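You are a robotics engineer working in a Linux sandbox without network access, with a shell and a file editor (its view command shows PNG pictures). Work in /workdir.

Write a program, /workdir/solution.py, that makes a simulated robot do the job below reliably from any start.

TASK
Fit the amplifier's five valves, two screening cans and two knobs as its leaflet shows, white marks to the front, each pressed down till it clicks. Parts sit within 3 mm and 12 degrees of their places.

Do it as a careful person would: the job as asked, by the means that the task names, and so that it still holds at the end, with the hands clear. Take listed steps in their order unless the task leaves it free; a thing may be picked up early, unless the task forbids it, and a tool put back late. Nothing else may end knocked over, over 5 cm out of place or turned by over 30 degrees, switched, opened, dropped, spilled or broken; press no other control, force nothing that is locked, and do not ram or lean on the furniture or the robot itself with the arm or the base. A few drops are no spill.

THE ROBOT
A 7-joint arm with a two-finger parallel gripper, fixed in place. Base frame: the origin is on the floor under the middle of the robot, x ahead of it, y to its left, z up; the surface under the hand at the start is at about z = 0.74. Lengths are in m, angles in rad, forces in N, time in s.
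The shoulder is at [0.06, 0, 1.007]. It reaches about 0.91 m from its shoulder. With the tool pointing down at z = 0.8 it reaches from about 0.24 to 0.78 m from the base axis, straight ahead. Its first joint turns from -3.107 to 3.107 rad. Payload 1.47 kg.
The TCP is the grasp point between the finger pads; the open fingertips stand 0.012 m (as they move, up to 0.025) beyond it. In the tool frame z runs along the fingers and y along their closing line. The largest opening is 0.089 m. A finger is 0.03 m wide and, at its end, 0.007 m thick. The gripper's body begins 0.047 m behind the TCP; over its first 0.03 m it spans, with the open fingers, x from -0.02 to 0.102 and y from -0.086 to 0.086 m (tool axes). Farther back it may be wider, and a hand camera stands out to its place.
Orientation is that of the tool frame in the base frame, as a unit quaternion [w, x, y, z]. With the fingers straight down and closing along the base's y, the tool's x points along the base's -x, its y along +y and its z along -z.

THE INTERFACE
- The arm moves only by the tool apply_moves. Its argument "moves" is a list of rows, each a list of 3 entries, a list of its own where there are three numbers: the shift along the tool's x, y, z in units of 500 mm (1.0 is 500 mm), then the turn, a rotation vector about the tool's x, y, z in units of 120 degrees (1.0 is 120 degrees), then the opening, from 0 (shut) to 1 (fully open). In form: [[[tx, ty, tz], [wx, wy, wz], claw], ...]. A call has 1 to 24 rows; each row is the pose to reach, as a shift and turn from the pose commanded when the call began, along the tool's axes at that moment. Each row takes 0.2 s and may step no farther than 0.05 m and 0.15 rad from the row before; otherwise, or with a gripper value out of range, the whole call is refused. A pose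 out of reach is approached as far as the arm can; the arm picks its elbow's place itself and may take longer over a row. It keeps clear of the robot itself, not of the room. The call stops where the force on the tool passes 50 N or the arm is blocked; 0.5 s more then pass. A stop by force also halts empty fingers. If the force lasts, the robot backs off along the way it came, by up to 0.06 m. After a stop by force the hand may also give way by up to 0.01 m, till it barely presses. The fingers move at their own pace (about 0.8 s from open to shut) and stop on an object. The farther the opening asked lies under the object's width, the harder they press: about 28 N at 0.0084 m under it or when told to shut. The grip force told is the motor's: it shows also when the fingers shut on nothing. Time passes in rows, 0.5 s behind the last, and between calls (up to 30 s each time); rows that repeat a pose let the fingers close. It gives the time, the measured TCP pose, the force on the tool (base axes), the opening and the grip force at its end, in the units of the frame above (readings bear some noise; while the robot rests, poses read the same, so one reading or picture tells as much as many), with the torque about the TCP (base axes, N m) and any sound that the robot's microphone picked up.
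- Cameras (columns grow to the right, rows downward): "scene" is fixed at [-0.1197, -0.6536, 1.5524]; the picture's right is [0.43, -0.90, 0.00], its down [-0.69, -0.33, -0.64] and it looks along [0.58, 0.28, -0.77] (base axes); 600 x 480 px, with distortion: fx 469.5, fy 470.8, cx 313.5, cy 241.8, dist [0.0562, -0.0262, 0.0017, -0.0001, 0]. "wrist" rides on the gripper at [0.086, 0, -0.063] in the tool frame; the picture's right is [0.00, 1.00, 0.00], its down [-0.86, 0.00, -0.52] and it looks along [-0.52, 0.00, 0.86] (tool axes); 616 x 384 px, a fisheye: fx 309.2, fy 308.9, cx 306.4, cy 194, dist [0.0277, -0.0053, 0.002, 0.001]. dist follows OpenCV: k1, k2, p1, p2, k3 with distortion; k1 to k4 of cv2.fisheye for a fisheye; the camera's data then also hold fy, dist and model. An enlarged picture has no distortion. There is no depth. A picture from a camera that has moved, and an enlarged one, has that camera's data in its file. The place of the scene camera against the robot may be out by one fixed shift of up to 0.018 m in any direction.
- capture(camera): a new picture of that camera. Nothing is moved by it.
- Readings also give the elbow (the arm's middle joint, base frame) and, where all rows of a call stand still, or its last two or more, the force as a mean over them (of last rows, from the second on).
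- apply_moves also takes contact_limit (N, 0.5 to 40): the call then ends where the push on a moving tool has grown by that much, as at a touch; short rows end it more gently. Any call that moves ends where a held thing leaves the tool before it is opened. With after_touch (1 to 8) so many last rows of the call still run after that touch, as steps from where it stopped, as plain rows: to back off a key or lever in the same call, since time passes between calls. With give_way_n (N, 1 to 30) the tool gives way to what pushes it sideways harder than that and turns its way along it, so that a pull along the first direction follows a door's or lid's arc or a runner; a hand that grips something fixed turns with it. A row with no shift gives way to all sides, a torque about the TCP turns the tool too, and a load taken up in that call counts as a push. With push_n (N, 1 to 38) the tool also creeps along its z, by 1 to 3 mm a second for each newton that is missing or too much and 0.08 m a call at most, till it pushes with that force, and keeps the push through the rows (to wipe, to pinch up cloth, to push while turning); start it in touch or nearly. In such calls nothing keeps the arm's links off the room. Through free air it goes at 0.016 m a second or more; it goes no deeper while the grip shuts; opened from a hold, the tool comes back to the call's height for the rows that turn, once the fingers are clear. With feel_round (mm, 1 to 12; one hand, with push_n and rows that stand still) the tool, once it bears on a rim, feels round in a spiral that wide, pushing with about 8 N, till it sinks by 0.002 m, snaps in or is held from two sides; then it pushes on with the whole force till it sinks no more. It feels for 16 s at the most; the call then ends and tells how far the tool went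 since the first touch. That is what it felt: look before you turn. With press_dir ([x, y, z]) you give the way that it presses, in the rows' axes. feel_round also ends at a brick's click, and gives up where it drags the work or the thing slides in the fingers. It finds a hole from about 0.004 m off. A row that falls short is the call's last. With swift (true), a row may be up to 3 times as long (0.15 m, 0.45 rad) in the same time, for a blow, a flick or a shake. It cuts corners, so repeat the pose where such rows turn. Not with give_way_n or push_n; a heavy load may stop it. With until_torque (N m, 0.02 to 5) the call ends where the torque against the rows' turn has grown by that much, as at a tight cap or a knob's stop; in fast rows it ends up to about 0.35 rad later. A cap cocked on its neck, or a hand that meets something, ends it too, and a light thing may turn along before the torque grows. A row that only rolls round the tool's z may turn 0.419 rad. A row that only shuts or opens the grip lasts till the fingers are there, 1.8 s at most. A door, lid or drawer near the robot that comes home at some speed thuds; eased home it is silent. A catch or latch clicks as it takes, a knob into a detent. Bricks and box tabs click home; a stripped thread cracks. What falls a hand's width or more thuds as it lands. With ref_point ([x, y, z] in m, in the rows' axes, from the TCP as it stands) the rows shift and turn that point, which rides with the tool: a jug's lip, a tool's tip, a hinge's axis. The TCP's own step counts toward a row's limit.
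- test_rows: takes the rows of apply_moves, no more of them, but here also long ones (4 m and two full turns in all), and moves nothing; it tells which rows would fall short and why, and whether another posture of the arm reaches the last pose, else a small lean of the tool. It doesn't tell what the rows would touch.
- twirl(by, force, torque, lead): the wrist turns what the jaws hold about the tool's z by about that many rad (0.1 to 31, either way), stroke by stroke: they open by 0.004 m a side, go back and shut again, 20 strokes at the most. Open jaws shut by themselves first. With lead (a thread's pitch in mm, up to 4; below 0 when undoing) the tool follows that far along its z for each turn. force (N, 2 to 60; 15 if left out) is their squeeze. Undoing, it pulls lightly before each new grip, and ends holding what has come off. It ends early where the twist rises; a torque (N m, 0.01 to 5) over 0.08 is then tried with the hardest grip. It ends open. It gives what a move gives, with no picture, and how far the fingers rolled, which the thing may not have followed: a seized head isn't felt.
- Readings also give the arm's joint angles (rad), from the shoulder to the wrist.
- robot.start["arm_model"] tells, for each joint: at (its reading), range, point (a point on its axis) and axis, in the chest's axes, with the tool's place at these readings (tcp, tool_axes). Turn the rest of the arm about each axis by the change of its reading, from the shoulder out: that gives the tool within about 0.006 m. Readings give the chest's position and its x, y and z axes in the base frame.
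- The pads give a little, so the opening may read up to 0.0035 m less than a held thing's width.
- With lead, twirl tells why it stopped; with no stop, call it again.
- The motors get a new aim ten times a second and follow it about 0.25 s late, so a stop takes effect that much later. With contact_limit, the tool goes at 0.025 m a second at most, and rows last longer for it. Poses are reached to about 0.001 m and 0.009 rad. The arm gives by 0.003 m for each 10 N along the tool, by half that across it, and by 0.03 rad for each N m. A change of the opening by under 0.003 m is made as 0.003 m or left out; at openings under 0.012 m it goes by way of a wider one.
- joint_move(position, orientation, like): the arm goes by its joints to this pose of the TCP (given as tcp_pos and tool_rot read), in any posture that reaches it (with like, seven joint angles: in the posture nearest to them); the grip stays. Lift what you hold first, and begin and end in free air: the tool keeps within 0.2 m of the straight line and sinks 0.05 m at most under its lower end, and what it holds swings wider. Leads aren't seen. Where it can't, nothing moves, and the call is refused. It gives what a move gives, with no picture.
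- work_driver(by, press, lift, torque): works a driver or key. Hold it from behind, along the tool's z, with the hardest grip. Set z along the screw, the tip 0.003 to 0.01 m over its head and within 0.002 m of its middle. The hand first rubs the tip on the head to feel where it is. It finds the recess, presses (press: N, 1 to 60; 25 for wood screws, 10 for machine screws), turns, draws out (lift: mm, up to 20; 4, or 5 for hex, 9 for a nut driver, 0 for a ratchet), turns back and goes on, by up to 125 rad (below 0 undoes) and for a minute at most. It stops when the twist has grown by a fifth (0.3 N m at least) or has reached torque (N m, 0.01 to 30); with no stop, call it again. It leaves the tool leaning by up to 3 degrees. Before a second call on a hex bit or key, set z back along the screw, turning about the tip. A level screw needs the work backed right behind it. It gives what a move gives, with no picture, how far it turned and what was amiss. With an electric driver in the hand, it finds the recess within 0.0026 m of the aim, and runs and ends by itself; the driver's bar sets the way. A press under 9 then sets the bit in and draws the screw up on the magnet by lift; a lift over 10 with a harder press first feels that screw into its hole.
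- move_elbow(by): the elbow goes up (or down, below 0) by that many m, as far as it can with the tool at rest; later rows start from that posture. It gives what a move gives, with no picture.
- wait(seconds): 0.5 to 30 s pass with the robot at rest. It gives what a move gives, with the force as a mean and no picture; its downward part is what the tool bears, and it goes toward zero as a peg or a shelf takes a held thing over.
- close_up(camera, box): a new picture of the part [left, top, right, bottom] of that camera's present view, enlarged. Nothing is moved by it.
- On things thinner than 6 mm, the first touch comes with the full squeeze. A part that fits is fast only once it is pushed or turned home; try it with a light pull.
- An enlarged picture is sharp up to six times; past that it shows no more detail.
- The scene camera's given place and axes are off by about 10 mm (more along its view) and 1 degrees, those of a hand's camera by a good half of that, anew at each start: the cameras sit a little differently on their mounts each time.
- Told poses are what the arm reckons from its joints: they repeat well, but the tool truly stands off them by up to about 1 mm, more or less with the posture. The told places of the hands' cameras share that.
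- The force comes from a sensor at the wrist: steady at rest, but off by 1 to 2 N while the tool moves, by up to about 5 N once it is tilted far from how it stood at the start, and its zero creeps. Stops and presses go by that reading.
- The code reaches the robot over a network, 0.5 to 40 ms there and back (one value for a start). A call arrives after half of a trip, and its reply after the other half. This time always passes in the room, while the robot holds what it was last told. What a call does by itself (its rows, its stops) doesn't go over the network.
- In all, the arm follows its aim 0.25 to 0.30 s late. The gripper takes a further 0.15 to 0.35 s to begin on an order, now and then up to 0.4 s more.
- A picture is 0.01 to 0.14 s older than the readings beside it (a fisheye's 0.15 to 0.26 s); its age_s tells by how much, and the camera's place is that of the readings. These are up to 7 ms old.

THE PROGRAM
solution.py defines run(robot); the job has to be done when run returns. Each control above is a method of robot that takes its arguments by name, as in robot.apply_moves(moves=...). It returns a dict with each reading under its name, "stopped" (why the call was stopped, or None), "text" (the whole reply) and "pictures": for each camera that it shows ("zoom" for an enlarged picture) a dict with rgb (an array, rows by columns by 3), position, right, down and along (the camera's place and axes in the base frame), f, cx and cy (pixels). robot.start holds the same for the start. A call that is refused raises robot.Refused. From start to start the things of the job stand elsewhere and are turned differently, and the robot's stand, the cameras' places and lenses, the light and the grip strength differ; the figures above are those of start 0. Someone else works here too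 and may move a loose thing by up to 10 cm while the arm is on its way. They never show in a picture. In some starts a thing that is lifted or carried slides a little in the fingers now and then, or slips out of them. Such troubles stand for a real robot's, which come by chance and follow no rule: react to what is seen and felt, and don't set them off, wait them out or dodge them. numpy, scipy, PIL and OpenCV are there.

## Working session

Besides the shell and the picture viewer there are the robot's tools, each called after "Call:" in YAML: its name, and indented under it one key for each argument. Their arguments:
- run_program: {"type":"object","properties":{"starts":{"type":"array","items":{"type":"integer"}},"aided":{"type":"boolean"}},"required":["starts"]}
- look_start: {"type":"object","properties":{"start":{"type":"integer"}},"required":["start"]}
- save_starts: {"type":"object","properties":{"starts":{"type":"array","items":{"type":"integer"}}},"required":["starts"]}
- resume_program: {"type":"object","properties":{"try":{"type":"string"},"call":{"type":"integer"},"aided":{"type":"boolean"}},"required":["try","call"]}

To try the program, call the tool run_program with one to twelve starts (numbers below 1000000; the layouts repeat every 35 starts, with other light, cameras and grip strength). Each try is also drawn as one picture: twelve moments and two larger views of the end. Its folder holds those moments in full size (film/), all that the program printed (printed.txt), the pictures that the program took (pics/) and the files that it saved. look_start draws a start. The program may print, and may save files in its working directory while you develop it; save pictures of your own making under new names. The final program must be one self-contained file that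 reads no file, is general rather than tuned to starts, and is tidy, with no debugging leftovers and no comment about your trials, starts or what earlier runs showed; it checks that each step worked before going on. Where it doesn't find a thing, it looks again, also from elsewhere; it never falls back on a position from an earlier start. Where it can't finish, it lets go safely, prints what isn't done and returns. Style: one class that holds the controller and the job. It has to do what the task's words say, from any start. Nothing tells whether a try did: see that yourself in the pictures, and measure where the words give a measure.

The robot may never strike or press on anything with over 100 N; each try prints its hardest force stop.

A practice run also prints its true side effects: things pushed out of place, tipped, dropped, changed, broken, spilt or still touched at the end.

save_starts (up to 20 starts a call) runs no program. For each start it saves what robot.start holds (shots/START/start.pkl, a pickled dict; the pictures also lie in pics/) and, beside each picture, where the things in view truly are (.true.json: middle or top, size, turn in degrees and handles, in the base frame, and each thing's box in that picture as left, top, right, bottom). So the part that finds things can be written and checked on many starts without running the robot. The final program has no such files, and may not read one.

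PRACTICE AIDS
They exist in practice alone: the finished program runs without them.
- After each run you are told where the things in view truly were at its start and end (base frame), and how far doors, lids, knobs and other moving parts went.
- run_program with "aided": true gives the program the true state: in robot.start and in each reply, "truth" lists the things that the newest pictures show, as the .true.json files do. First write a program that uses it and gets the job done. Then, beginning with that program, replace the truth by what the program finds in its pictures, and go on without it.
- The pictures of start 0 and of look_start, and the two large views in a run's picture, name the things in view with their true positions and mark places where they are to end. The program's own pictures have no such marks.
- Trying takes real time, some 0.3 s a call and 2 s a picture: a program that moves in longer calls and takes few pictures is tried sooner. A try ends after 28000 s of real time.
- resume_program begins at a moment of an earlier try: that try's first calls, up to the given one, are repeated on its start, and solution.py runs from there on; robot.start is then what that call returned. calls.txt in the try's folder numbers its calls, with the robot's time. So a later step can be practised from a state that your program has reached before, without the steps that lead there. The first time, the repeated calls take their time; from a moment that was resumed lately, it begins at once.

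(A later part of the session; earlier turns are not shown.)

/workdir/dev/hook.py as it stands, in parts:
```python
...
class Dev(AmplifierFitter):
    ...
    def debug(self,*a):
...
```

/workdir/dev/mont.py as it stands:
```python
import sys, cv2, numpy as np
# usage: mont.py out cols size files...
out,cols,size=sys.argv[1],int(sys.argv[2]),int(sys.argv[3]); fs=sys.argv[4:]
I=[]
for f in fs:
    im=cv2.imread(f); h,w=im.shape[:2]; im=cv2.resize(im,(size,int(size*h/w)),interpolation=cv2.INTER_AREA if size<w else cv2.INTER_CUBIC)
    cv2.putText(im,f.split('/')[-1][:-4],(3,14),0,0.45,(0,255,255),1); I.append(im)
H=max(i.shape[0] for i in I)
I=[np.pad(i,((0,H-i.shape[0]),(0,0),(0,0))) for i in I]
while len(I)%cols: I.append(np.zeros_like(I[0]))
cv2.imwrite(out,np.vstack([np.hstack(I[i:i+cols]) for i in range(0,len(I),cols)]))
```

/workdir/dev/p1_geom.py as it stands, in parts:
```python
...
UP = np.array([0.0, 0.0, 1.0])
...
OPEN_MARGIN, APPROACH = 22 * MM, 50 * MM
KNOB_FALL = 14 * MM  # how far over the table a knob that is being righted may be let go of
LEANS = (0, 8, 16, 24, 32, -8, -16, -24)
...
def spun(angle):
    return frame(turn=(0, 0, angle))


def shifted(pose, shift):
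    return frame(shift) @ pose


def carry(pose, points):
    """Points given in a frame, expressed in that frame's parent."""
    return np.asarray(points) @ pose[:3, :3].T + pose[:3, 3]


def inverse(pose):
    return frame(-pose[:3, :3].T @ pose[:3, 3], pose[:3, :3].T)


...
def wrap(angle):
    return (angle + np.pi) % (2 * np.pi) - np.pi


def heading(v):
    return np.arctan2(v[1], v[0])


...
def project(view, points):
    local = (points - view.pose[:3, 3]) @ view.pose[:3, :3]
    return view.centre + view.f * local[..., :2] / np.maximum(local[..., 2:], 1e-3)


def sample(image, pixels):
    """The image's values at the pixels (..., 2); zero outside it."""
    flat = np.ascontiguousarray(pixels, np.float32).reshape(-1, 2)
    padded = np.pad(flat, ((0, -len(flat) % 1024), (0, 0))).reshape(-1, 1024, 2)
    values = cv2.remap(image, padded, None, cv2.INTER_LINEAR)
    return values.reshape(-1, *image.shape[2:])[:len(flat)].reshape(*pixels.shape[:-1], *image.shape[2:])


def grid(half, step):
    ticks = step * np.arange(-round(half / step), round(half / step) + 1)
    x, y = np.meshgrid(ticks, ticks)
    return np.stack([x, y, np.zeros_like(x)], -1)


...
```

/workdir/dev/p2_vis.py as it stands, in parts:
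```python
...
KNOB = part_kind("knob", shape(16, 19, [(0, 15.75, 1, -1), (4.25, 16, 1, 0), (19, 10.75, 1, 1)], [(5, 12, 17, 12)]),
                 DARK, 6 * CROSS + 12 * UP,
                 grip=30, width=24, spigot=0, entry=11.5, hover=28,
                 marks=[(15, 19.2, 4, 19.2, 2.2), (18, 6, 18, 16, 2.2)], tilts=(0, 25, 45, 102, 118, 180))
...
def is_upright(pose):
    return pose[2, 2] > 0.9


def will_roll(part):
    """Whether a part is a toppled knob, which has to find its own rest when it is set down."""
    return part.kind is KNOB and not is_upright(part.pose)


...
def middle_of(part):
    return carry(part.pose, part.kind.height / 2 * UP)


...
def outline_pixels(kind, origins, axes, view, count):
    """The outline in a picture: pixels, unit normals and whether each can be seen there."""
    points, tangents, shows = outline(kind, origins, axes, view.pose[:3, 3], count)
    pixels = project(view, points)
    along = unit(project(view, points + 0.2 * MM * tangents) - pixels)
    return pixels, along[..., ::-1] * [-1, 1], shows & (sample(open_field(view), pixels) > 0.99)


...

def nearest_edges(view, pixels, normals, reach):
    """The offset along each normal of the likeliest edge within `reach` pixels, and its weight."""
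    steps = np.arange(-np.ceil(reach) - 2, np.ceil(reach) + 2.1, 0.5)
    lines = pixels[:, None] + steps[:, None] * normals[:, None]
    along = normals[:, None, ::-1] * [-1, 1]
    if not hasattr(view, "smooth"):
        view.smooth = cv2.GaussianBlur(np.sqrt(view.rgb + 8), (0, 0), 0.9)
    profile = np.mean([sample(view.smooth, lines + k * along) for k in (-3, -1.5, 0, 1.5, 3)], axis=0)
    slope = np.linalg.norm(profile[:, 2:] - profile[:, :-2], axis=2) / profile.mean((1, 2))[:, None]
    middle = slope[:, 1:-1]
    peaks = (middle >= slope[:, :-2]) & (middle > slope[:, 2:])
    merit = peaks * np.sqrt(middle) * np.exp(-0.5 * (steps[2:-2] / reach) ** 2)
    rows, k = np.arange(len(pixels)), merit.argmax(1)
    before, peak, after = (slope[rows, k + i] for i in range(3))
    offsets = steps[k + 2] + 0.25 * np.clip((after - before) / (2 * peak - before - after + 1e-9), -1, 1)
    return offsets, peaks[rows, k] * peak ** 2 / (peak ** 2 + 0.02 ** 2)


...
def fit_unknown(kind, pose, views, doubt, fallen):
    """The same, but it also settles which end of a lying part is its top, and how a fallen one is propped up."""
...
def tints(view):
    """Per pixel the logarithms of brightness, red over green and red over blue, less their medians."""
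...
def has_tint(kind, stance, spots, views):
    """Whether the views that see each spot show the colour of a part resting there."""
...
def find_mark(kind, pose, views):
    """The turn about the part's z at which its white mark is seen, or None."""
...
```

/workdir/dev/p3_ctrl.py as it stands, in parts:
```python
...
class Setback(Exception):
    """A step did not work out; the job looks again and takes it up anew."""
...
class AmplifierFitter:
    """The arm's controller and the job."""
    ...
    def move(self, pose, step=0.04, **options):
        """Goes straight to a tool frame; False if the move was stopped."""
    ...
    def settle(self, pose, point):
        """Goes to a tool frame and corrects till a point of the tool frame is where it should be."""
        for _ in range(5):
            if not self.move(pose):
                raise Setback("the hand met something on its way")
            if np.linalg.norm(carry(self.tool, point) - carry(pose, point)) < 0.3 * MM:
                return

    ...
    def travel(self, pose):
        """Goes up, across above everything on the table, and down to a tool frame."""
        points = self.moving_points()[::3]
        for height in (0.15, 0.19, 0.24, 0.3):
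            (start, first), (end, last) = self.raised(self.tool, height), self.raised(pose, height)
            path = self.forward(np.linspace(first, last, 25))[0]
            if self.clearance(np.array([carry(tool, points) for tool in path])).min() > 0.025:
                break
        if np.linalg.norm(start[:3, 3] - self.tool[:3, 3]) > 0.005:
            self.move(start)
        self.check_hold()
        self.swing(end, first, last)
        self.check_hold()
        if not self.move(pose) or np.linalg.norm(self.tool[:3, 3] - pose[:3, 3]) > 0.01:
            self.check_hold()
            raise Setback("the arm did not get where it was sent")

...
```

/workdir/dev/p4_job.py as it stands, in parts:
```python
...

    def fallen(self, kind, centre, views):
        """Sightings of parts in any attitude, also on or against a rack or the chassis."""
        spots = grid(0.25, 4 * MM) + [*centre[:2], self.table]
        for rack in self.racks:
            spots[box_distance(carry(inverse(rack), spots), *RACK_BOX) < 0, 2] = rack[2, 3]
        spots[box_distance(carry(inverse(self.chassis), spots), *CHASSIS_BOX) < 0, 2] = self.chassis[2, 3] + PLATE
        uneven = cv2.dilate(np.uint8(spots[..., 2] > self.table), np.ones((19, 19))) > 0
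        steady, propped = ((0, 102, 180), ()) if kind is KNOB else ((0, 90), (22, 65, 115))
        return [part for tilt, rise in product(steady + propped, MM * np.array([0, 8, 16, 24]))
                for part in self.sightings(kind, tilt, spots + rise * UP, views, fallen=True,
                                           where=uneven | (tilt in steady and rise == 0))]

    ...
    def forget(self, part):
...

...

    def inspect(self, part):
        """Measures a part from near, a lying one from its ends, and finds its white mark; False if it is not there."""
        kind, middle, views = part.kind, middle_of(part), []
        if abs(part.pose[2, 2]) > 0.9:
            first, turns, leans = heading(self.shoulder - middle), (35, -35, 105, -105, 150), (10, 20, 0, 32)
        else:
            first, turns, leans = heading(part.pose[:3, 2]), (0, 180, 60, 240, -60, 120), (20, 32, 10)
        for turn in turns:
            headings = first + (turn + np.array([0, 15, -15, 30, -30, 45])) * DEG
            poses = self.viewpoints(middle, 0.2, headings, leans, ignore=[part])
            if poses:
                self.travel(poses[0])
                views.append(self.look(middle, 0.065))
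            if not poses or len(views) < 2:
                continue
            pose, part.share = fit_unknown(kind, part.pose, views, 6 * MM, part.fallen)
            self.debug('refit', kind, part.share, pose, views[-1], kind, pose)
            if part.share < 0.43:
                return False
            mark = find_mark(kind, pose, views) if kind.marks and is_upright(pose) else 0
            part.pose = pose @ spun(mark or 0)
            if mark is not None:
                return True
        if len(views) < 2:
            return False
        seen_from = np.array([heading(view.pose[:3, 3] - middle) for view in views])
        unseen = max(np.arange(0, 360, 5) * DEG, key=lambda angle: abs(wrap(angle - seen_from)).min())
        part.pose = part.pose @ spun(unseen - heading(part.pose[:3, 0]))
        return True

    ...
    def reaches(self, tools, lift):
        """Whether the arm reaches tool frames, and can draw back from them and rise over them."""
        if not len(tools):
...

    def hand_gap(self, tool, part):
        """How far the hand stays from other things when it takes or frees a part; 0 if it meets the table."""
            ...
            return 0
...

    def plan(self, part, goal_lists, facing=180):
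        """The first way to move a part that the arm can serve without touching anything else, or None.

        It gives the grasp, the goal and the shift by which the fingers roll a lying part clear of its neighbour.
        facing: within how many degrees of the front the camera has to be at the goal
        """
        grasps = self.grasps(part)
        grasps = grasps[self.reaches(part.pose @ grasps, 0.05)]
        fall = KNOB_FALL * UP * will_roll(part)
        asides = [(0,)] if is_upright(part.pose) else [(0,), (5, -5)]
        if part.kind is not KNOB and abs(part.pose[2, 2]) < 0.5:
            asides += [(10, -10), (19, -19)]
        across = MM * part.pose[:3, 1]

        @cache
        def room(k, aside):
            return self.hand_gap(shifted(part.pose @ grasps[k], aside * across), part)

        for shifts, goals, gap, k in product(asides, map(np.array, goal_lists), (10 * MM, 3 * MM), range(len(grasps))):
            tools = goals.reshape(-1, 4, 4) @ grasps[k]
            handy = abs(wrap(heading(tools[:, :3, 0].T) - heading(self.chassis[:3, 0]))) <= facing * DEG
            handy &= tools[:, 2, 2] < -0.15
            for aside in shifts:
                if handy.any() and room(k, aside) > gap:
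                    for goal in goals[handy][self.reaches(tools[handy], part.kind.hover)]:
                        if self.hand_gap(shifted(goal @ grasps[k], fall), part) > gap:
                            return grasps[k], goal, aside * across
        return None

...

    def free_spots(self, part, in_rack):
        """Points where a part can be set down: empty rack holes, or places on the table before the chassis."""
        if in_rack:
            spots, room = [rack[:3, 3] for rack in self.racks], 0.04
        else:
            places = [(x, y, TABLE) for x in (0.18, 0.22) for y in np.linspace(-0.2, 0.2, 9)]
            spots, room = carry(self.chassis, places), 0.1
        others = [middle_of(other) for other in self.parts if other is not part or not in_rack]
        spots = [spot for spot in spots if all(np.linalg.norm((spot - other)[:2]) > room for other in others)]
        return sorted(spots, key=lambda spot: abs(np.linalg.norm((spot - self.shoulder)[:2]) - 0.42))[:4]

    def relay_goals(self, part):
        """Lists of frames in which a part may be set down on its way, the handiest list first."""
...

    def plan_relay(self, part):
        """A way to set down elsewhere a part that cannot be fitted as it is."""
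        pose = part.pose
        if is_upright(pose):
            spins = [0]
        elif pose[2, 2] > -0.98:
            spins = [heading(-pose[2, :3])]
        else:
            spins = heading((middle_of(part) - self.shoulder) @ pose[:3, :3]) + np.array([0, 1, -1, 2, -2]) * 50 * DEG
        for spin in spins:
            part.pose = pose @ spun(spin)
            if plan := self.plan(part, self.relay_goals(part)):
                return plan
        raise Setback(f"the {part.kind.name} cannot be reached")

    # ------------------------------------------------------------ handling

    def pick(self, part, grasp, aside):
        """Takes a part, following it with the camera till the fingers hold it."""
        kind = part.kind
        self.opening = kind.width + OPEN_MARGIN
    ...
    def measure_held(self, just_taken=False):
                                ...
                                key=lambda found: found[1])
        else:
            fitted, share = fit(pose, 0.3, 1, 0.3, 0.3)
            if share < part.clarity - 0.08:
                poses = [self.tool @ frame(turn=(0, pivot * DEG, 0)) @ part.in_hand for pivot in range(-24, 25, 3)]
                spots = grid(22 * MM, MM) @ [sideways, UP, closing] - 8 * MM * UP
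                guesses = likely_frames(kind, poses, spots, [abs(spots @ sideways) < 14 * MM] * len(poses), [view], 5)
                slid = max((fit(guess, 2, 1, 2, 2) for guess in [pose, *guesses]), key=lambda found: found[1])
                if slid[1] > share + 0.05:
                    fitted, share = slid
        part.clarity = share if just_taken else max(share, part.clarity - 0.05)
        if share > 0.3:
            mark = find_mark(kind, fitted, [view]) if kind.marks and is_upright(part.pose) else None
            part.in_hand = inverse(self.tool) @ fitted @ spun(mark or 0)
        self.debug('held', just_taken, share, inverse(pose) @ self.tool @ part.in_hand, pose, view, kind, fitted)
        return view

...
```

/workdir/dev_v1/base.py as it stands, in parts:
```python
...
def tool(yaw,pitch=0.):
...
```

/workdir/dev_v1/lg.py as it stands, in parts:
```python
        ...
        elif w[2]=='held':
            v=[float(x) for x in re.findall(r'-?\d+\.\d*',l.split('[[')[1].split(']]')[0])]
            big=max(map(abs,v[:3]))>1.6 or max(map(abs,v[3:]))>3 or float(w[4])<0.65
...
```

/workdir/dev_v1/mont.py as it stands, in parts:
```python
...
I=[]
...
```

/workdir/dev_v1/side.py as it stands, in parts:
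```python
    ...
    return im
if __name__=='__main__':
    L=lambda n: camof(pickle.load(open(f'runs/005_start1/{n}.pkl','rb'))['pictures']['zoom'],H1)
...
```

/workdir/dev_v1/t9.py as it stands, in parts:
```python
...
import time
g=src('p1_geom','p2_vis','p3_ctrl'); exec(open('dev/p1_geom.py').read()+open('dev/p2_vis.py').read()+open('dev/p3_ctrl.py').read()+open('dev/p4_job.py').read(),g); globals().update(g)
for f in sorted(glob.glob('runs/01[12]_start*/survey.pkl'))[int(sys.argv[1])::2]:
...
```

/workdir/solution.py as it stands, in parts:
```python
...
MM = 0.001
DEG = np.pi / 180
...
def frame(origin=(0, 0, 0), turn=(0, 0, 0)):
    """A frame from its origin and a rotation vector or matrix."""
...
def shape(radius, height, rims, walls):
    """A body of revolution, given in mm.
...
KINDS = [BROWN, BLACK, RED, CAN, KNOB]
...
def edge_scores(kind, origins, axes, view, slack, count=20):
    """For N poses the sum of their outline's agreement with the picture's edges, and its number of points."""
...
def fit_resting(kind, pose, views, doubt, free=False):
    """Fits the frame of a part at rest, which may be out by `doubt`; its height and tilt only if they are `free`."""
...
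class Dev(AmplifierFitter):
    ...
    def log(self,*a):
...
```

```bash
cd /workdir; grep -vE "goal tick|hop|eased| off |chassis|part (red|bl|br|scr)" runs/029_start33/log.txt | cut -c1-190 | tail -42; grep -vE "goal tick|hop|eased| off |chassis|part (red|bl|br|scr)" runs/029_start31/log.txt | cut -c1-190 | sed -n 22,50p
```

```text
318s c196 refit knob 0.2717 [[ 208.2 -171.4  740.4] [0. 0. 0.]] d18 0.0888
340s c204 refit knob 0.6623 [[ 415.7 -344.9  759.7] [  0.  179.9   0. ]] d19 0.0888
340s c204 part knob [185. 325. -52.] tilt 180 0.6623 True
340s c204 === FIT knob [ 68.  80. -12.]
356s c212 refit knob 0.8003 [[ 415.3 -344.6  760. ] [ -0.  180.    0.1]] d20 0.0888
356s c212 plan False [[ -0.    0.  -13.2] [ 21.6  -2.8 163.7]] [[ 420.6 -211.1  757.1] [ 78.2  77.9 -63.3]] [-0. -0. -0.]
367s c216 refit knob 0.8421 [[ 0.5 -0.3 -0.5] [0. 0. 0.]] d21 0.0459
381s c229 held True 0.8372 [[ 0.1 -0.1  0.3] [-0.1  0.   0. ]] d22 0.0316
386s c231 REPLY thud the held thing left the tool; the commanded pose is now the measured one [[ 418.7 -199.2  917.4] [ 94.6 -77.9  40.5]] 0.0000 [-0.1  1.6 -0.4]
386s c231 SETBACK the knob slipped out of the fingers
398s c238 scan s23 2 34.9858
414s c245 refit knob 0.1311 [[ 666.8 -279.9  740.6] [-0.  0.  0.]] d24 0.0888
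433s c252 refit knob 0.2828 [[518.3  42.5 823.1] [  82.1   43.3 -101.4]] d25 0.0888
446s c259 refit knob 0.5254 [[ 466.8 -277.   760.3] [  2.3 176.4   1.3]] d26 0.0888
446s c259 part knob [133. 256. -52.] tilt 176 0.5254 True
446s c259 === FIT knob [ 68.  80. -12.]
462s c267 refit knob 0.6683 [[ 467.  -276.8  760.1] [  2.1 176.4   1.3]] d27 0.0888
462s c267 plan False [[  0.6  -0.3 -11.8] [-14.9   4.  149.4]] [[421.7 179.6 759.6] [178.5  23.2  -0. ]] [-0. -0. -0.]
472s c271 refit knob 0.7413 [[ 0.9 -0.1  0.1] [-0.1  0.   0.9]] d28 0.0459
487s c284 held True 0.7034 [[-0.7 -0.2 -0. ] [-0.1 -0.4  0. ]] d29 0.0325
493s c288 held False 0.7978 [[-1.2  0.5 -1.6] [-1.6 -2.7  0. ]] d30 0.0325
511s c300 scan s31 2 47.4812
520s c307 refit knob 0.4567 [[211.8  62.  740.4] [-0. -0.  0.]] d32 0.0465
524s c311 refit knob 0.4722 [[211.8  63.2 740.4] [-0.1 -0.1  0. ]] d33 0.0465
524s c311 part knob [390. -83. -53.] tilt 0 0.4722 False
524s c311 NOTE put T180 [ 70. -81.  -4.] T0 [ 180. -200.  -54.] T180
532s c319 refit knob 0.4684 [[212.4  63.1 740.4] [   0.1   -0.2 -160. ]] d34 0.0465
536s c323 refit knob 0.4983 [[212.5  63.  740.2] [  -0.    -0.2 -160. ]] d35 0.0465
536s c323 SETBACK the knob cannot be reached
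536s c323 === FIT knob [ 68.  80. -12.]
544s c331 refit knob 0.4442 [[212.5  62.5 740.4] [  -0.    -0.2 -160. ]] d36 0.0465
548s c335 refit knob 0.4610 [[212.5  62.5 740.4] [  -0.1   -0.2 -160. ]] d37 0.0465
548s c335 SETBACK the knob cannot be reached
548s c335 === FIT knob [ 68.  80. -12.]
555s c343 refit knob 0.4716 [[212.5  62.8 740.6] [  -0.1   -0.2 -160. ]] d38 0.0465
559s c347 refit knob 0.4786 [[212.5  62.9 740.7] [  -0.1   -0.2 -160. ]] d39 0.0465
559s c347 SETBACK the knob cannot be reached
559s c347 === FIT knob [ 68.  80. -12.]
567s c355 refit knob 0.4462 [[211.6  63.4 740.6] [  -0.1   -0.2 -160. ]] d40 0.0465
571s c359 refit knob 0.4867 [[211.5  64.1 740.7] [  -0.1   -0.3 -160. ]] d41 0.0465
571s c359 SETBACK the knob cannot be reached
571s c359 NOTE FAILED [ 70. -81.  -4.] T0 [ 180. -200.  -54.] T180
181s c102 refit knob 0.4402 [[516.5 253.5 741. ] [ 0.1  0.1 55. ]] d13 0.0888
185s c106 refit knob 0.4462 [[516.2 253.2 741.3] [ 0.1  0.1 55. ]] d14 0.0888
185s c106 plan False [[-0.1 -0.1 31. ] [-163.1  -67.6  -11.4]] [[470.   79.1 740.4] [  -0.   -0. -180.]] [-0.  0.  0.]
192s c110 refit knob 0.4487 [[ 0.   0.1 -0.1] [-0.  0. -0.]] d15 0.0464
206s c122 held True 0.5431 [[-0.7 -0.6  0. ] [-0.  0. -0.]] d16 0.0189
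214s c126 held False 0.6212 [[-16.2 -16.6 -19.7] [-17.4  17.3  -0.1]] d17 0.0189
238s c142 refit knob 0.2619 [[475.   79.9 740.4] [   0.    0. -180.]] d18 0.0464
254s c149 scan s19 2 19.7460
270s c156 refit knob 0.4140 [[462.8  64.1 740.7] [-0.  0.  0.]] d20 0.0464
295s c164 refit knob 0.4236 [[457.6  66.8 759.6] [  0. 180.   0.]] d21 0.0464
295s c164 SETBACK the knob was not where it had been
295s c164 === FIT knob [ 68. -80. -12.]
310s c171 scan s22 2 29.4151
327s c178 refit knob 0.0865 [[ 656.  -426.6  740.1] [0. 0. 0.]] d23 0.0464
342s c185 refit knob 0.3055 [[ 670.3 -198.4  808.7] [-66.1  62.6  74.9]] d24 0.0464
352s c191 refit knob 0.1991 [[ 653.9 -200.8  807.5] [-63.5  63.8  72.4]] d25 0.0464
363s c197 scan s26 2 38.2480
379s c204 refit knob 0.3952 [[463.3  64.3 740.1] [-0. -0. -0.]] d27 0.0464
404s c212 refit knob 0.3886 [[464.6  69.  743.1] [   1.1    4.3 -179.9]] d28 0.0464
419s c219 scan s29 2 47.5768
436s c226 refit knob 0.4015 [[462.6  63.9 740.5] [ 0. -0.  0.]] d30 0.0464
460s c233 refit knob 0.2496 [[627.6  14.2 802.9] [-16.3  -4.1 179.2]] d31 0.0464
468s c240 refit knob 0.2597 [[667.1 218.  778.5] [-120.1   36.6   97.3]] d32 0.0464
481s c247 scan s33 2 57.5315
499s c253 refit knob 0.1475 [[ 588.1 -199.9  806. ] [-49.2  49.4  75.4]] d34 0.0464
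506s c259 refit knob 0.1972 [[ 581.6 -197.2  798. ] [-65.3  63.2  73. ]] d35 0.0464
516s c265 scan s36 2 65.8637
533s c272 refit knob 0.4158 [[463.   63.9 740.7] [ 0. -0.  0.]] d37 0.0464
552s c280 refit knob 0.8223 [[454.1  71.1 756. ] [ 35.5  97.1 -28.9]] d38 0.0464
```

```bash
cd /workdir; python dev/mont.py view/a.png 4 400 runs/029_start33/d033_refit.jpg runs/029_start33/d040_refit.jpg runs/029_start29/d052_refit.jpg runs/029_start29/d040_refit.jpg runs/029_start29/d009_refit.jpg runs/029_start27/d035_refit.jpg runs/029_start33/d026_refit.jpg runs/029_start25/d031_refit.jpg
```

```text
(no output)
```

View /workdir/view/a.png

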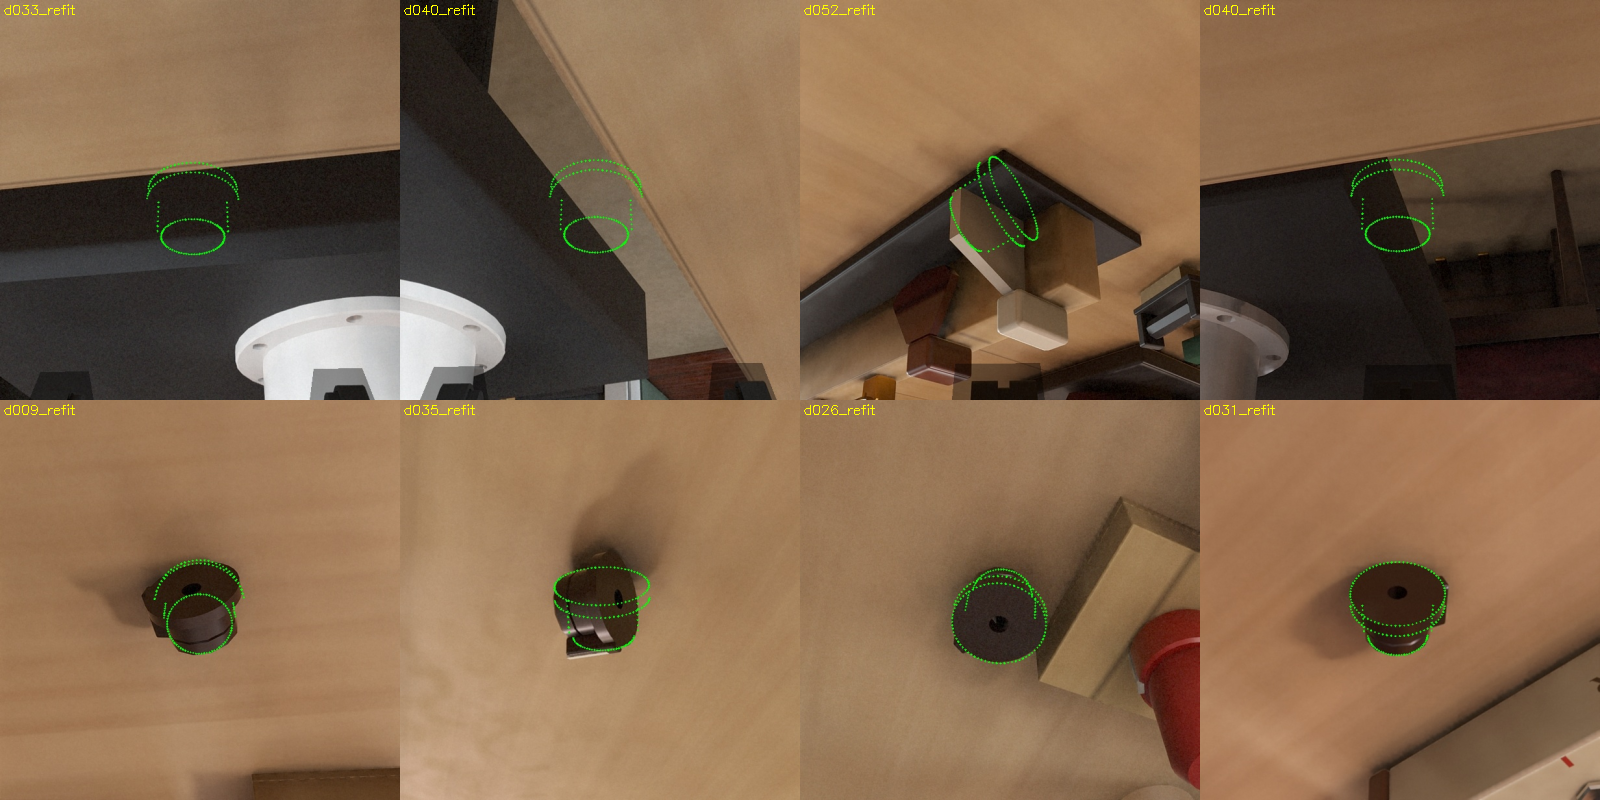

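```bash
cd /workdir; ls runs/029_start33/pics | head -20; ls runs/029_start33/pics | wc -l; cat runs/029_start33/pics/$(ls runs/029_start33/pics | grep zoom | grep json | tail -1); grep -n close_up runs/029_start33/calls.txt | head -20; grep -E "refit|chassis" runs/029_start33/log.txt | head -5
```

```text
000_scene.json
000_scene.png
000_wrist.json
000_wrist.png
001_zoom.json
001_zoom.png
005_zoom.json
005_zoom.png
008_zoom.json
008_zoom.png
012_zoom.json
012_zoom.png
015_zoom.json
015_zoom.png
019_zoom.json
019_zoom.png
022_zoom.json
022_zoom.png
026_zoom.json
026_zoom.png
156
{"position": [0.3758, 0.0407, 0.866], "right": [-0.1321, -0.9913, -0.0009], "down": [-0.453, 0.0596, 0.8896], "along": [-0.8817, 0.1179, -0.4568], "f": 879.3, "cx": 314.1, "cy": 463.4, "age_s": 0.243}1:1 0.0 s close_up
4:4 7.5 s close_up
7:7 10.1 s close_up
10:10 12.9 s close_up
13:13 15.6 s close_up
16:16 22.6 s close_up
19:19 25.5 s close_up
22:22 27.8 s close_up
25:25 34.4 s close_up
28:28 41.7 s close_up
31:31 56.8 s close_up
34:34 64.1 s close_up
37:37 76.3 s close_up
40:40 83.3 s close_up
43:43 90.5 s close_up
47:47 98.5 s close_up
51:51 104.7 s close_up
64:64 119.3 s close_up
74:74 135.2 s close_up
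77:77 142.5 s close_up
28s c23 chassis [[601.2 -20.9 802.6] [  0.    0.  179.8]] cam [[1.1 1.7 1.2] [-0.2  0.1  0.6]]
83s c41 refit red valve 0.8834 [[ 527.4 -263.7  763. ] [-0.2 -0.1 -0. ]] d3 0.0888
98s c48 refit knob 0.7888 [[506.6 336.1 740.3] [ 0. -0.  0.]] d4 0.0888
105s c52 refit knob 0.8615 [[-0.3 -1.5  0.3] [-0. -0. -0.]] d5 0.0459
158s c84 refit knob 0.6737 [[426.7 314.  740.7] [-0.  -0.1 -0. ]] d8 0.0888
```

```bash
cd /workdir; cat > dev/near.py <<'E'
import sys,re,glob,json,os; sys.path.insert(0,'/workdir')
from solution import *
K={k.name:k for k in KINDS}
def parse(t):
    v=[float(x) for x in re.findall(r'-?\d+\.\d*',t)]
    return frame(np.array(v[:3])*MM,np.array(v[3:6])*DEG)
def load(d,n,err):
    j=json.load(open(f'{d}/pics/{n:03d}_zoom.json')); rgb=cv2.imread(f'{d}/pics/{n:03d}_zoom.png')[...,::-1].astype(np.float32)
    axes=Rotation.from_matrix(np.array([j['right'],j['down'],j['along']]).T).as_matrix()
    return Record(rgb=np.ascontiguousarray(rgb),f=j['f'],centre=np.array([j['cx'],j['cy']]),pose=frame(j['position'],axes)@err,free=np.ones(rgb.shape[:2],np.float32))
def cases(dirs):
    for d in dirs:
        if not os.path.exists(d+'/log.txt'): continue
        nums=sorted(int(os.path.basename(f)[:-9]) for f in glob.glob(d+'/pics/*_zoom.png'))
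        last=None
        for l in open(d+'/log.txt'):
            w=l.split()
            if w[2]=='chassis': chassis=parse(l.split('chassis')[1]); err=parse(l.split('cam')[1])
            m=re.match(r'\S+ c(\d+) refit (.*?) (\d\.\d+) (\[\[.*\]\]) d(\d+)',l)
            if m:
                pose=parse(m.group(4)); c=int(m.group(1))
                if pose[2,3]<0.6: continue
                if last is not None and c-last<=4: last=c; continue
                last=c
                ns=[n for n in nums if n<c][-2:]
                if len(ns)<2 or c-ns[-1]>2: continue
                yield Record(d=d,tag=f'{os.path.basename(d)} d{m.group(5)}',kind=K[m.group(2)],share=float(m.group(3)),pose=pose,chassis=chassis,views=lambda d=d,ns=ns,err=err:[load(d,n,err) for n in ns])
def agree(kind,pose,views,slack=0.5*MM):
    s,c=np.sum([edge_scores(kind,pose[None,:3,3],pose[None,:3,2],v,slack,72) for v in views],0)
    return float(s[0]/max(c[0],1))
if __name__=='__main__':
    rows=[]
    for c in cases(sys.argv[1:]):
        v=c.views(); pose,share=fit_resting(c.kind,c.pose,v,2.5*MM)
        rows.append((c.kind.name,c.share,share,agree(c.kind,pose,v),c.tag,round(np.arccos(np.clip(pose[2,2],-1,1))/DEG),pose[:3,3]))
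    pickle.dump(rows,open('/tmp/rows.pkl','wb'))
    for r in sorted(rows,key=lambda r:r[:2]):
        if 0.4<r[1]<0.66: print('%-14s %.2f %.2f  %.2f %s T%d'%r[:6],(r[6]*1e3).round())
    for k in K:
        a=np.array([r[3] for r in rows if r[0]==k and r[1]>=0.66]); print(k,len(a),np.percentile(a,[0,5,50,100]))
E
time python dev/near.py runs/024* runs/025* runs/028* runs/029*
```

```text
knob           0.40 0.00  0.00 029_start31 d30 T0 [463.  64. 740.]
knob           0.40 0.34  0.38 029_start25 d57 T0 [ 490. -234.  741.]
knob           0.42 0.00  0.00 029_start31 d37 T0 [463.  64. 741.]
knob           0.42 0.38  0.40 029_start27 d25 T0 [ 408. -202.  740.]
knob           0.44 0.00  0.00 029_start33 d36 T0 [212.  62. 740.]
knob           0.45 0.46  0.05 029_start33 d40 T0 [211.  63. 741.]
knob           0.46 0.43  0.32 029_start31 d11 T0 [518. 253. 741.]
knob           0.46 0.00  0.00 029_start29 d66 T78 [475. 731. 753.]
knob           0.47 0.00  0.00 029_start29 d52 T78 [474. 730. 753.]
knob           0.47 0.28  0.11 029_start33 d38 T0 [212.  63. 741.]
knob           0.48 0.00  0.00 029_start27 d35 T71 [ 404. -208.  752.]
knob           0.49 0.00  0.00 029_start29 d65 T78 [474. 730. 753.]
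knob           0.65 0.67  0.51 029_start20 d15 T177 [432. 102. 762.]
knob           0.65 0.72  0.53 029_start20 d14 T177 [432. 102. 762.]
screening can  0.57 0.00  0.00 028_start20 d42 T90 [ 645. -447.  762.]
screening can  0.62 0.00  0.00 028_start23 d34 T0 [ 708. -452.  740.]
brown valve 3 [0.53 0.54 0.59 0.6 ]
black valve 1 [0. 0. 0. 0.]
red valve 7 [0. 0. 0. 0.]
screening can 6 [0.   0.   0.   0.88]
knob 20 [-0.02 -0.02  0.    0.67]
real	0m13.292s
user	0m11.617s
sys	0m0.684s
```

```bash
cd /workdir; python - <<'E'
s=open('dev/near.py').read()
s=s.replace("        last=None\n","        last=None\n        times=[float(l.split()[1]) for l in open(d+'/calls.txt') if 'close_up' in l]\n        if len(times)!=len(nums): print('mismatch',d,len(times),len(nums)); continue\n")
s=s.replace("ns=[n for n in nums if n<c][-2:]","t=float(w[0][:-1]); ns=[n for n,u in zip(nums,times) if u<t+0.6][-2:]")
s=s.replace("if len(ns)<2 or c-ns[-1]>2: continue","if len(ns)<2: continue")
open('dev/near.py','w').write(s)
E
time python dev/near.py runs/024* runs/025* runs/028* runs/029*
```

```text
black valve    0.63 0.63  0.55 028_start23 d13 T0 [ 550. -396.  762.]
black valve    0.64 0.71  0.57 028_start14 d8 T0 [608. 176. 764.]
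knob           0.40 0.43  0.31 029_start31 d30 T0 [463.  64. 741.]
knob           0.40 0.41  0.35 029_start25 d57 T0 [ 489. -234.  741.]
knob           0.41 0.44  -0.01 029_start29 d40 T0 [ 154. -146.  740.]
knob           0.41 0.40  0.43 029_start25 d20 T78 [ 435. -162.  754.]
knob           0.41 0.45  0.34 029_start31 d20 T0 [463.  64. 741.]
knob           0.42 0.44  0.26 029_start29 d70 T102 [474. 729. 758.]
knob           0.42 0.45  0.32 029_start31 d37 T0 [463.  64. 741.]
knob           0.42 0.41  0.33 029_start27 d41 T0 [419. 119. 740.]
knob           0.42 0.41  0.19 029_start27 d25 T0 [ 407. -201.  740.]
knob           0.42 0.42  0.13 029_start29 d68 T78 [474. 731. 753.]
knob           0.42 0.43  0.13 029_start29 d51 T0 [504. 736. 740.]
knob           0.42 0.43  0.29 029_start31 d21 T180 [458.  67. 760.]
knob           0.43 0.43  0.19 029_start27 d23 T0 [ 407. -206.  740.]
knob           0.44 0.44  0.27 029_start27 d36 T109 [ 403. -190.  758.]
knob           0.44 0.45  0.07 029_start33 d36 T0 [212.  63. 740.]
knob           0.45 0.45  0.08 029_start33 d40 T0 [211.  63. 740.]
knob           0.46 0.45  0.20 029_start27 d27 T0 [ 408. -205.  740.]
knob           0.46 0.43  0.33 029_start31 d11 T0 [518. 253. 741.]
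knob           0.46 0.46  0.07 029_start33 d32 T0 [212.  62. 740.]
knob           0.46 0.45  0.22 029_start29 d66 T78 [475. 731. 753.]
knob           0.47 0.49  0.23 029_start29 d52 T78 [474. 730. 753.]
knob           0.47 0.45  0.07 029_start33 d34 T0 [212.  63. 740.]
knob           0.47 0.46  0.04 029_start33 d38 T0 [212.  63. 741.]
knob           0.48 0.45  0.28 029_start27 d35 T71 [ 404. -208.  752.]
knob           0.49 0.50  0.20 029_start29 d67 T78 [475. 731. 753.]
knob           0.49 0.46  0.19 029_start29 d65 T78 [474. 730. 753.]
knob           0.49 0.50  0.40 029_start27 d48 T0 [ 366. -302.  740.]
knob           0.49 0.48  0.32 029_start31 d7 T0 [520. 252. 741.]
knob           0.51 0.51  0.39 029_start27 d52 T0 [ 368. -303.  740.]
knob           0.51 0.50  0.41 029_start29 d9 T0 [343. 167. 740.]
knob           0.52 0.52  0.42 029_start29 d13 T0 [343. 167. 740.]
knob           0.53 0.54  0.45 029_start33 d26 T176 [ 467. -277.  760.]
knob           0.61 0.69  0.52 029_start20 d10 T177 [432. 101. 762.]
knob           0.61 0.66  0.63 028_start20 d75 T180 [ 368. -220.  762.]
knob           0.64 0.64  0.64 028_start23 d47 T0 [ 575. -481.  740.]
knob           0.65 0.64  0.53 029_start20 d15 T177 [432. 101. 762.]
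knob           0.65 0.67  0.52 029_start20 d14 T177 [433. 101. 761.]
knob           0.65 0.59  0.59 028_start20 d71 T180 [363. 127. 761.]
screening can  0.57 0.64  0.59 028_start20 d42 T90 [ 645. -447.  761.]
screening can  0.59 0.59  0.51 028_start22 d35 T90 [ 646. -540.  761.]
screening can  0.62 0.61  0.58 028_start23 d34 T0 [ 708. -452.  740.]
screening can  0.62 0.65  0.65 028_start19 d29 T0 [555. 259. 742.]
screening can  0.63 0.65  0.79 028_start22 d29 T0 [617. 206. 741.]
brown valve 8 [0.64 0.66 0.72 0.76]
black valve 14 [0.56 0.57 0.71 0.77]
red valve 23 [0.7  0.75 0.8  0.85]
screening can 25 [0.75 0.78 0.85 0.89]
knob 77 [0.51 0.6  0.72 0.79]
real	0m38.679s
user	0m36.840s
sys	0m0.975s
```

```bash
cd /workdir; python - <<'E'
p='dev/p4_job.py'; s=open(p).read()
old=s[s.index("    def plan(self, part, goal_lists, facing=180):"):s.index("    def free_spots")]
new='''    def plan(self, part, goal_lists, offsets=((0, 0),), facing=180):
        """The first way to move a part that the arm can serve without touching anything else, or None.

        It gives the grasp, the goal and the shift by which the fingers will roll the part clear of a neighbour.
        offsets: how many mm off centre the fingers may come down, along their width and along their closing line
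        facing: within how many degrees of the front the camera has to be at the goal
        """
        grasps = self.grasps(part)
        holds = [(grasp @ frame([along * MM, 0, 0]), across * MM * part.pose[:3, 1])
                 for grasp, (along, across) in product(grasps[self.reaches(part.pose @ grasps, 0.05)], offsets)]
        room = cache(lambda k: self.hand_gap(shifted(part.pose @ holds[k][0], holds[k][1]), part))
        fall = KNOB_FALL * UP * will_roll(part)
        for goals, gap, (k, (grasp, aside)) in product(map(np.array, goal_lists), (10 * MM, 3 * MM), enumerate(holds)):
            tools = goals.reshape(-1, 4, 4) @ grasp
            handy = abs(wrap(heading(tools[:, :3, 0].T) - heading(self.chassis[:3, 0]))) <= facing * DEG
            handy &= tools[:, 2, 2] < -0.15
            if handy.any() and room(k) > gap:
                for goal in goals[handy][self.reaches(tools[handy], part.kind.hover)]:
                    if self.hand_gap(shifted(goal @ grasp, fall), part) > gap:
                        return grasp, goal, aside
        return None

    def plan_fitting(self, part, seat):
        """A grasp that takes a part straight to its seat, with the camera before it where it sees the marks."""
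        turns = [0] if seat.kind.marks else np.arange(0, 360, 15) * DEG
        goals = [self.chassis @ frame(seat.place, (0, 0, turn)) for turn in turns]
        return self.plan(part, [goals], facing=30 if part.kind is KNOB else 48) if is_upright(part.pose) else None

'''
s=s.replace(old,new)
old=s[s.index("    def plan_relay(self, part):"):s.index("    # ------------------------------------------------------------ handling")]
new='''    def plan_relay(self, part):
        """A way to set down elsewhere a part that cannot be fitted as it is."""
        pose, leeways = part.pose, [[(0, 0)]]
        if part.kind is KNOB:
            leeways += [[(6, 0), (-6, 0)]] + [[(0, 5), (0, -5)]] * will_roll(part)
        elif abs(pose[2, 2]) < 0.5:
            leeways += [[(0, 10), (0, -10)], [(0, 19), (0, -19)]]
        if is_upright(pose):
            spins = [0]
        elif pose[2, 2] > -0.98:
            spins = [heading(-pose[2, :3])]
        else:
            spins = heading((middle_of(part) - self.shoulder) @ pose[:3, :3]) + np.array([0, 1, -1, 2, -2]) * 45 * DEG
        for offsets, spin in product(leeways, spins):
            part.pose = pose @ spun(spin)
            if plan := self.plan(part, self.relay_goals(part), offsets):
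                return plan
        raise Setback(f"the {part.kind.name} cannot be reached")

'''
s=s.replace(old,new)
s=s.replace('''    def fallen(self, kind, centre, views):
        """Sightings of parts in any attitude, also on or against a rack or the chassis."""
        spots = grid(0.25, 4 * MM) + [*centre[:2], self.table]
''','''    def fallen(self, kind, centre, views, reach=0.25, step=4 * MM):
        """Sightings of parts in any attitude, also on or against a rack or the chassis."""
        spots = grid(reach, step) + [*centre[:2], self.table]
''')
s=s.replace('''            pose, part.share = fit_unknown(kind, part.pose, views, 6 * MM, part.fallen)
            self.debug('refit', kind, part.share, pose, views[-1], kind, pose)
            if part.share < 0.43:
                return False
            mark = find_mark(kind, pose, views) if kind.marks and is_upright(pose) else 0
            part.pose = pose @ spun(mark or 0)
''','''            if not self.recognise(part, views):
                return False
            mark = find_mark(kind, part.pose, views) if kind.marks and is_upright(part.pose) else 0
            part.pose = part.pose @ spun(mark or 0)
''')
s=s.replace('''    def inspect(self, part):
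''','''    def recognise(self, part, views):
        """Fits a part to near views, trying all attitudes round there if need be; False if they do not show it."""
        kind, middle = part.kind, middle_of(part)
        part.pose, part.share = fit_unknown(kind, part.pose, views, 6 * MM, part.fallen)
        if agreement(kind, part.pose, views) < 0.52:
            self.forget(part)
            best = max(self.fallen(kind, middle, views, 0.036, 3 * MM), key=lambda other: other.share, default=part)
            if best.share > part.share + 0.05:
                vars(part).update(vars(best))
            self.parts.append(part)
        self.debug('refit', kind, part.share, part.pose, agreement(kind, part.pose, views), views[-1], kind, part.pose)
        return part.share > 0.43 and agreement(kind, part.pose, views) > 0.38

    def inspect(self, part):
''')
s=s.replace("if slid[1] > share + 0.05:","if slid[1] > max(share + 0.05, 0.7):")
open(p,'w').write(s)
p='dev/p2_vis.py'; s=open(p).read()
s=s.replace('''def nearest_edges(view''','''def agreement(kind, pose, views):
    """How well the edges in the views run along a part's outline: 1 at best, 0 by chance."""
    total, count = np.sum([edge_scores(kind, pose[None, :3, 3], pose[None, :3, 2], view, 0.5 * MM, 72)
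                           for view in views], (0, 2))
    return total / max(count, 1)


def nearest_edges(view''')
open(p,'w').write(s)
p='dev/p3_ctrl.py'; s=open(p).read()
s=s.replace("""            if not self.move(pose):
                raise Setback("the hand met""","""            if not self.move(pose, contact_limit=GUARD):
                raise Setback("the hand met""")
s=s.replace("""        if not self.move(pose) or np.linalg.norm(self.tool[:3, 3] - pose[:3, 3]) > 0.01:
""","""        guard = {"contact_limit": GUARD} if carry(pose, points)[:, 2].min() < self.table + 0.12 else {}
        if not self.move(pose, **guard) or np.linalg.norm(self.tool[:3, 3] - pose[:3, 3]) > 0.01:
""")
open(p,'w').write(s)
p='dev/p1_geom.py'; s=open(p).read()
s=s.replace("KNOB_FALL =","GUARD = 12  # the push, in N, that ends a move near the work\nKNOB_FALL =")
open(p,'w').write(s)
E
sh dev/build.sh
cat > dev/t13.py <<'E'
import sys; sys.path.insert(0,'/workdir/dev')
from near import *
s=pickle.load(open('shots/0/start.pkl','rb'))
A=AmplifierFitter(Record(start=s)); A.debug=lambda *a:None
for c in cases(sys.argv[1:]):
    if not 0.3<c.share<0.64: continue
    f=sorted(glob.glob(c.d+'/s[0-9]*.pkl'))[-1]; d=pickle.load(open(f,'rb'))
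    A.chassis,A.table,A.racks=d['chassis'],d['table'],d['racks']
    part=Record(kind=c.kind,pose=c.pose,fallen=c.pose[2,2]<0.999,seat=None); A.parts=[part]
    v=c.views(); t=time.time(); ok=A.recognise(part,v)
    T=lambda p:round(np.arccos(np.clip(p[2,2],-1,1))/DEG)
    print(c.tag,c.kind.name,'%.2f T%d -> %s %.2f %.2f T%d'%(c.share,T(c.pose),ok,part.share,agreement(c.kind,part.pose,v),T(part.pose)),(carry(inverse(A.chassis),middle_of(part))*1e3).round(),'%.1fs'%(time.time()-t))
E
python dev/t13.py runs/028* runs/029*
```

```text
028_start14 d46 screening can 0.36 T90 -> False 0.36 0.19 T90 [-185.  353.  -42.] 1.8s
028_start19 d29 screening can 0.62 T0 -> True 0.65 0.65 T0 [  -4. -329.  -21.] 0.1s
028_start20 d42 screening can 0.57 T90 -> True 0.63 0.59 T90 [-59. 357. -42.] 0.3s
028_start20 d75 knob 0.61 T180 -> True 0.66 0.63 T180 [182. 149. -51.] 0.3s
028_start22 d29 screening can 0.63 T0 -> True 0.65 0.79 T0 [ -16. -325.  -21.] 0.1s
028_start22 d35 screening can 0.59 T90 -> True 0.59 0.51 T90 [-32. 383. -42.] 2.3s
028_start23 d13 black valve 0.63 T0 -> True 0.63 0.55 T0 [ 99. 226.   1.] 0.2s
028_start23 d34 screening can 0.62 T0 -> True 0.61 0.58 T0 [-59. 282. -22.] 0.1s
029_start20 d10 knob 0.61 T177 -> True 0.70 0.52 T177 [ 115. -172.  -52.] 0.3s
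029_start25 d7 knob 0.34 T0 -> True 0.79 0.63 T102 [ 138. -313.  -48.] 4.2s
029_start25 d20 knob 0.41 T78 -> True 0.79 0.67 T102 [159.  98. -49.] 1.5s
029_start25 d25 knob 0.32 T106 -> False 0.34 0.37 T106 [161.  95. -50.] 1.5s
029_start25 d30 knob 0.38 T0 -> True 0.65 0.66 T102 [159.  98. -48.] 1.3s
029_start25 d47 knob 0.39 T0 -> True 0.78 0.66 T101 [115. 164. -48.] 5.0s
029_start25 d49 knob 0.36 T8 -> True 0.71 0.67 T101 [114. 165. -49.] 4.9s
029_start25 d57 knob 0.40 T0 -> True 0.69 0.62 T102 [115. 164. -48.] 5.0s
029_start27 d21 knob 0.40 T0 -> True 0.82 0.66 T102 [195. 130. -48.] 1.2s
029_start27 d22 knob 0.35 T8 -> True 0.80 0.68 T0 [ 68. -80.  -2.] 3.9s
029_start27 d23 knob 0.43 T0 -> True 0.79 0.66 T102 [195. 130. -48.] 1.2s
029_start27 d25 knob 0.42 T0 -> True 0.85 0.67 T102 [195. 130. -48.] 1.0s
029_start27 d27 knob 0.46 T0 -> True 0.79 0.65 T102 [194. 130. -48.] 1.2s
029_start27 d31 knob 0.34 T78 -> True 0.80 0.72 T0 [ 68. -81.  -3.] 4.5s
029_start27 d33 knob 0.38 T0 -> True 0.80 0.66 T102 [195. 131. -49.] 1.0s
029_start27 d35 knob 0.48 T71 -> False 0.46 0.28 T71 [198. 129. -47.] 1.1s
029_start27 d36 knob 0.44 T109 -> False 0.44 0.27 T109 [194. 128. -47.] 1.4s
029_start27 d41 knob 0.42 T0 -> True 0.75 0.64 T102 [ 183. -190.  -47.] 1.2s
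029_start27 d48 knob 0.49 T0 -> True 0.64 0.58 T102 [233. 230. -47.] 1.1s
029_start27 d52 knob 0.51 T0 -> True 0.70 0.63 T102 [233. 231. -48.] 1.1s
029_start29 d9 knob 0.51 T0 -> True 0.80 0.71 T102 [ 209. -186.  -48.] 1.2s
029_start29 d13 knob 0.52 T0 -> True 0.84 0.71 T102 [ 208. -187.  -48.] 1.2s
029_start29 d25 knob 0.34 T102 -> False 0.50 0.31 T0 [  14. -218.  -23.] 5.0s
029_start29 d32 knob 0.31 T0 -> False 0.40 0.22 T180 [ -18. -339.  -52.] 1.6s
029_start29 d33 knob 0.36 T78 -> False 0.55 0.33 T180 [ -68. -222.   -7.] 5.3s
029_start29 d37 knob 0.33 T78 -> False 0.51 0.30 T0 [  3. 257. -23.] 5.4s
029_start29 d40 knob 0.41 T0 -> False 0.52 0.14 T0 [424. 143. -53.] 1.7s
029_start29 d46 knob 0.33 T78 -> False 0.53 0.14 T78 [   7. -200.  -10.] 5.2s
029_start29 d51 knob 0.42 T0 -> False 0.50 0.37 T102 [  65. -748.  -47.] 1.9s
029_start29 d52 knob 0.47 T78 -> False 0.50 0.22 T78 [  65. -747.  -47.] 1.9s
029_start29 d65 knob 0.49 T78 -> False 0.46 0.19 T78 [  65. -747.  -48.] 1.8s
029_start29 d66 knob 0.46 T78 -> False 0.47 0.22 T78 [  64. -748.  -47.] 1.8s
029_start29 d67 knob 0.49 T78 -> False 0.48 0.20 T78 [  64. -748.  -47.] 1.8s
029_start29 d68 knob 0.42 T78 -> False 0.41 0.13 T78 [  64. -749.  -47.] 1.8s
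029_start29 d70 knob 0.42 T102 -> False 0.46 0.26 T102 [  65. -747.  -46.] 1.8s
029_start31 d7 knob 0.49 T0 -> True 0.68 0.67 T99 [ 133. -276.  -49.] 4.5s
029_start31 d11 knob 0.46 T0 -> True 0.88 0.73 T100 [ 133. -276.  -49.] 4.6s
029_start31 d20 knob 0.41 T0 -> True 0.84 0.71 T102 [189. -86. -48.] 1.1s
029_start31 d21 knob 0.42 T180 -> True 0.85 0.71 T102 [189. -86. -48.] 1.2s
029_start31 d24 knob 0.31 T83 -> False 0.43 0.15 T180 [-44. 165.  17.] 5.0s
029_start31 d27 knob 0.40 T0 -> True 0.86 0.68 T102 [189. -86. -48.] 1.2s
029_start31 d28 knob 0.39 T3 -> True 0.79 0.68 T102 [189. -86. -49.] 1.2s
029_start31 d30 knob 0.40 T0 -> True 0.81 0.71 T102 [189. -87. -48.] 1.1s
029_start31 d37 knob 0.42 T0 -> True 0.77 0.67 T102 [189. -86. -48.] 1.1s
029_start31 d60 knob 0.39 T0 -> True 0.77 0.62 T102 [ 184. -107.  -49.] 1.0s
029_start31 d61 knob 0.30 T77 -> False 0.46 0.30 T78 [  70. -180.  -24.] 4.4s
029_start31 d62 knob 0.38 T75 -> True 0.50 0.56 T94 [  47. -183.  -25.] 0.3s
029_start33 d26 knob 0.53 T176 -> True 0.53 0.47 T176 [133. 257. -52.] 5.1s
029_start33 d32 knob 0.46 T0 -> False 0.47 0.06 T0 [389. -82. -53.] 1.8s
029_start33 d34 knob 0.47 T0 -> False 0.51 0.21 T102 [ 381. -119.  -48.] 1.8s
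029_start33 d36 knob 0.44 T0 -> False 0.45 0.07 T0 [389. -82. -53.] 1.7s
029_start33 d38 knob 0.47 T0 -> False 0.53 0.17 T102 [ 380. -110.  -47.] 1.8s
029_start33 d40 knob 0.45 T0 -> False 0.50 0.20 T102 [380. -89. -48.] 1.8s
```

```bash
cd /workdir; cat > dev/t14.py <<'E'
import sys; sys.path.insert(0,'/workdir/dev')
from near import *
s=pickle.load(open('shots/0/start.pkl','rb'))
A=AmplifierFitter(Record(start=s)); A.debug=lambda *a:None
cs={c.tag:c for c in cases(glob.glob('runs/029*'))}
def setup(c):
    f=sorted(glob.glob(c.d+'/s[0-9]*.pkl'))[-1]; d=pickle.load(open(f,'rb'))
    A.chassis,A.table,A.racks=d['chassis'],d['table'],d['racks']
    part=Record(kind=c.kind,pose=c.pose,fallen=c.pose[2,2]<0.999,seat=None); A.parts=[part]; return part
def draw(name,view,kind,pose):
    im=np.ascontiguousarray(255*(view.rgb/255)**0.7,np.float32)
    px,n,s=outline_pixels(kind,pose[None,:3,3],pose[None,:3,2],view,72)
    for p in px[0][s[0]]: cv2.circle(im,(int(p[0]*16),int(p[1]*16)),16,(0,255,0),-1,cv2.LINE_AA,4)
    cv2.imwrite(f'/tmp/{name}.jpg',im[...,::-1].astype(np.uint8))
n=0
for good,bad in [('029_start27 d33','029_start27 d35'),('029_start27 d33','029_start27 d36'),('029_start25 d20','029_start25 d25'),('029_start31 d62','029_start31 d62')]:
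    part=setup(cs[good]); A.recognise(part,cs[good].views()); true=part.pose
    v=cs[bad].views(); mid=middle_of(part)
    pose,share=fit_resting(KNOB,true,v,4*MM)
    spot=np.array([[*mid[:2],A.table]])
    print(bad,share,agreement(KNOB,pose,v),has_tint(KNOB,shifted(true,-spot[0]),spot,v),[sample(tints(w),project(w,carry(true,KNOB.probes)))[:,0] for w in v])
    for w in v: draw(f'q{n}',w,KNOB,pose); n+=1
E
python dev/t14.py; python dev/mont.py view/a.png 4 400 /tmp/q?.jpg
```

```text
029_start27 d35 0.8728734 0.5743463828138786 [ True] [array([-1.93, -1.62,  0.61, -1.18], dtype=float32), array([-1.76, -1.02, -0.94, -1.77], dtype=float32)]
029_start27 d36 0.78187627 0.552737998484572 [ True] [array([-1.83, -1.63,  0.63, -1.09], dtype=float32), array([-1.74, -1.01, -0.96, -1.74], dtype=float32)]
029_start25 d25 0.81142986 0.6561974039204417 [ True] [array([-1.85, -0.88, -1.2 , -1.87], dtype=float32), array([-1.34, -1.4 , -1.43, -1.36], dtype=float32)]
029_start31 d62 0.5932045 0.5475482775259708 [False] [array([-0.25, -0.21, -0.2 , -0.27], dtype=float32), array([-0.24, -0.24, -0.21, -0.23], dtype=float32)]
```

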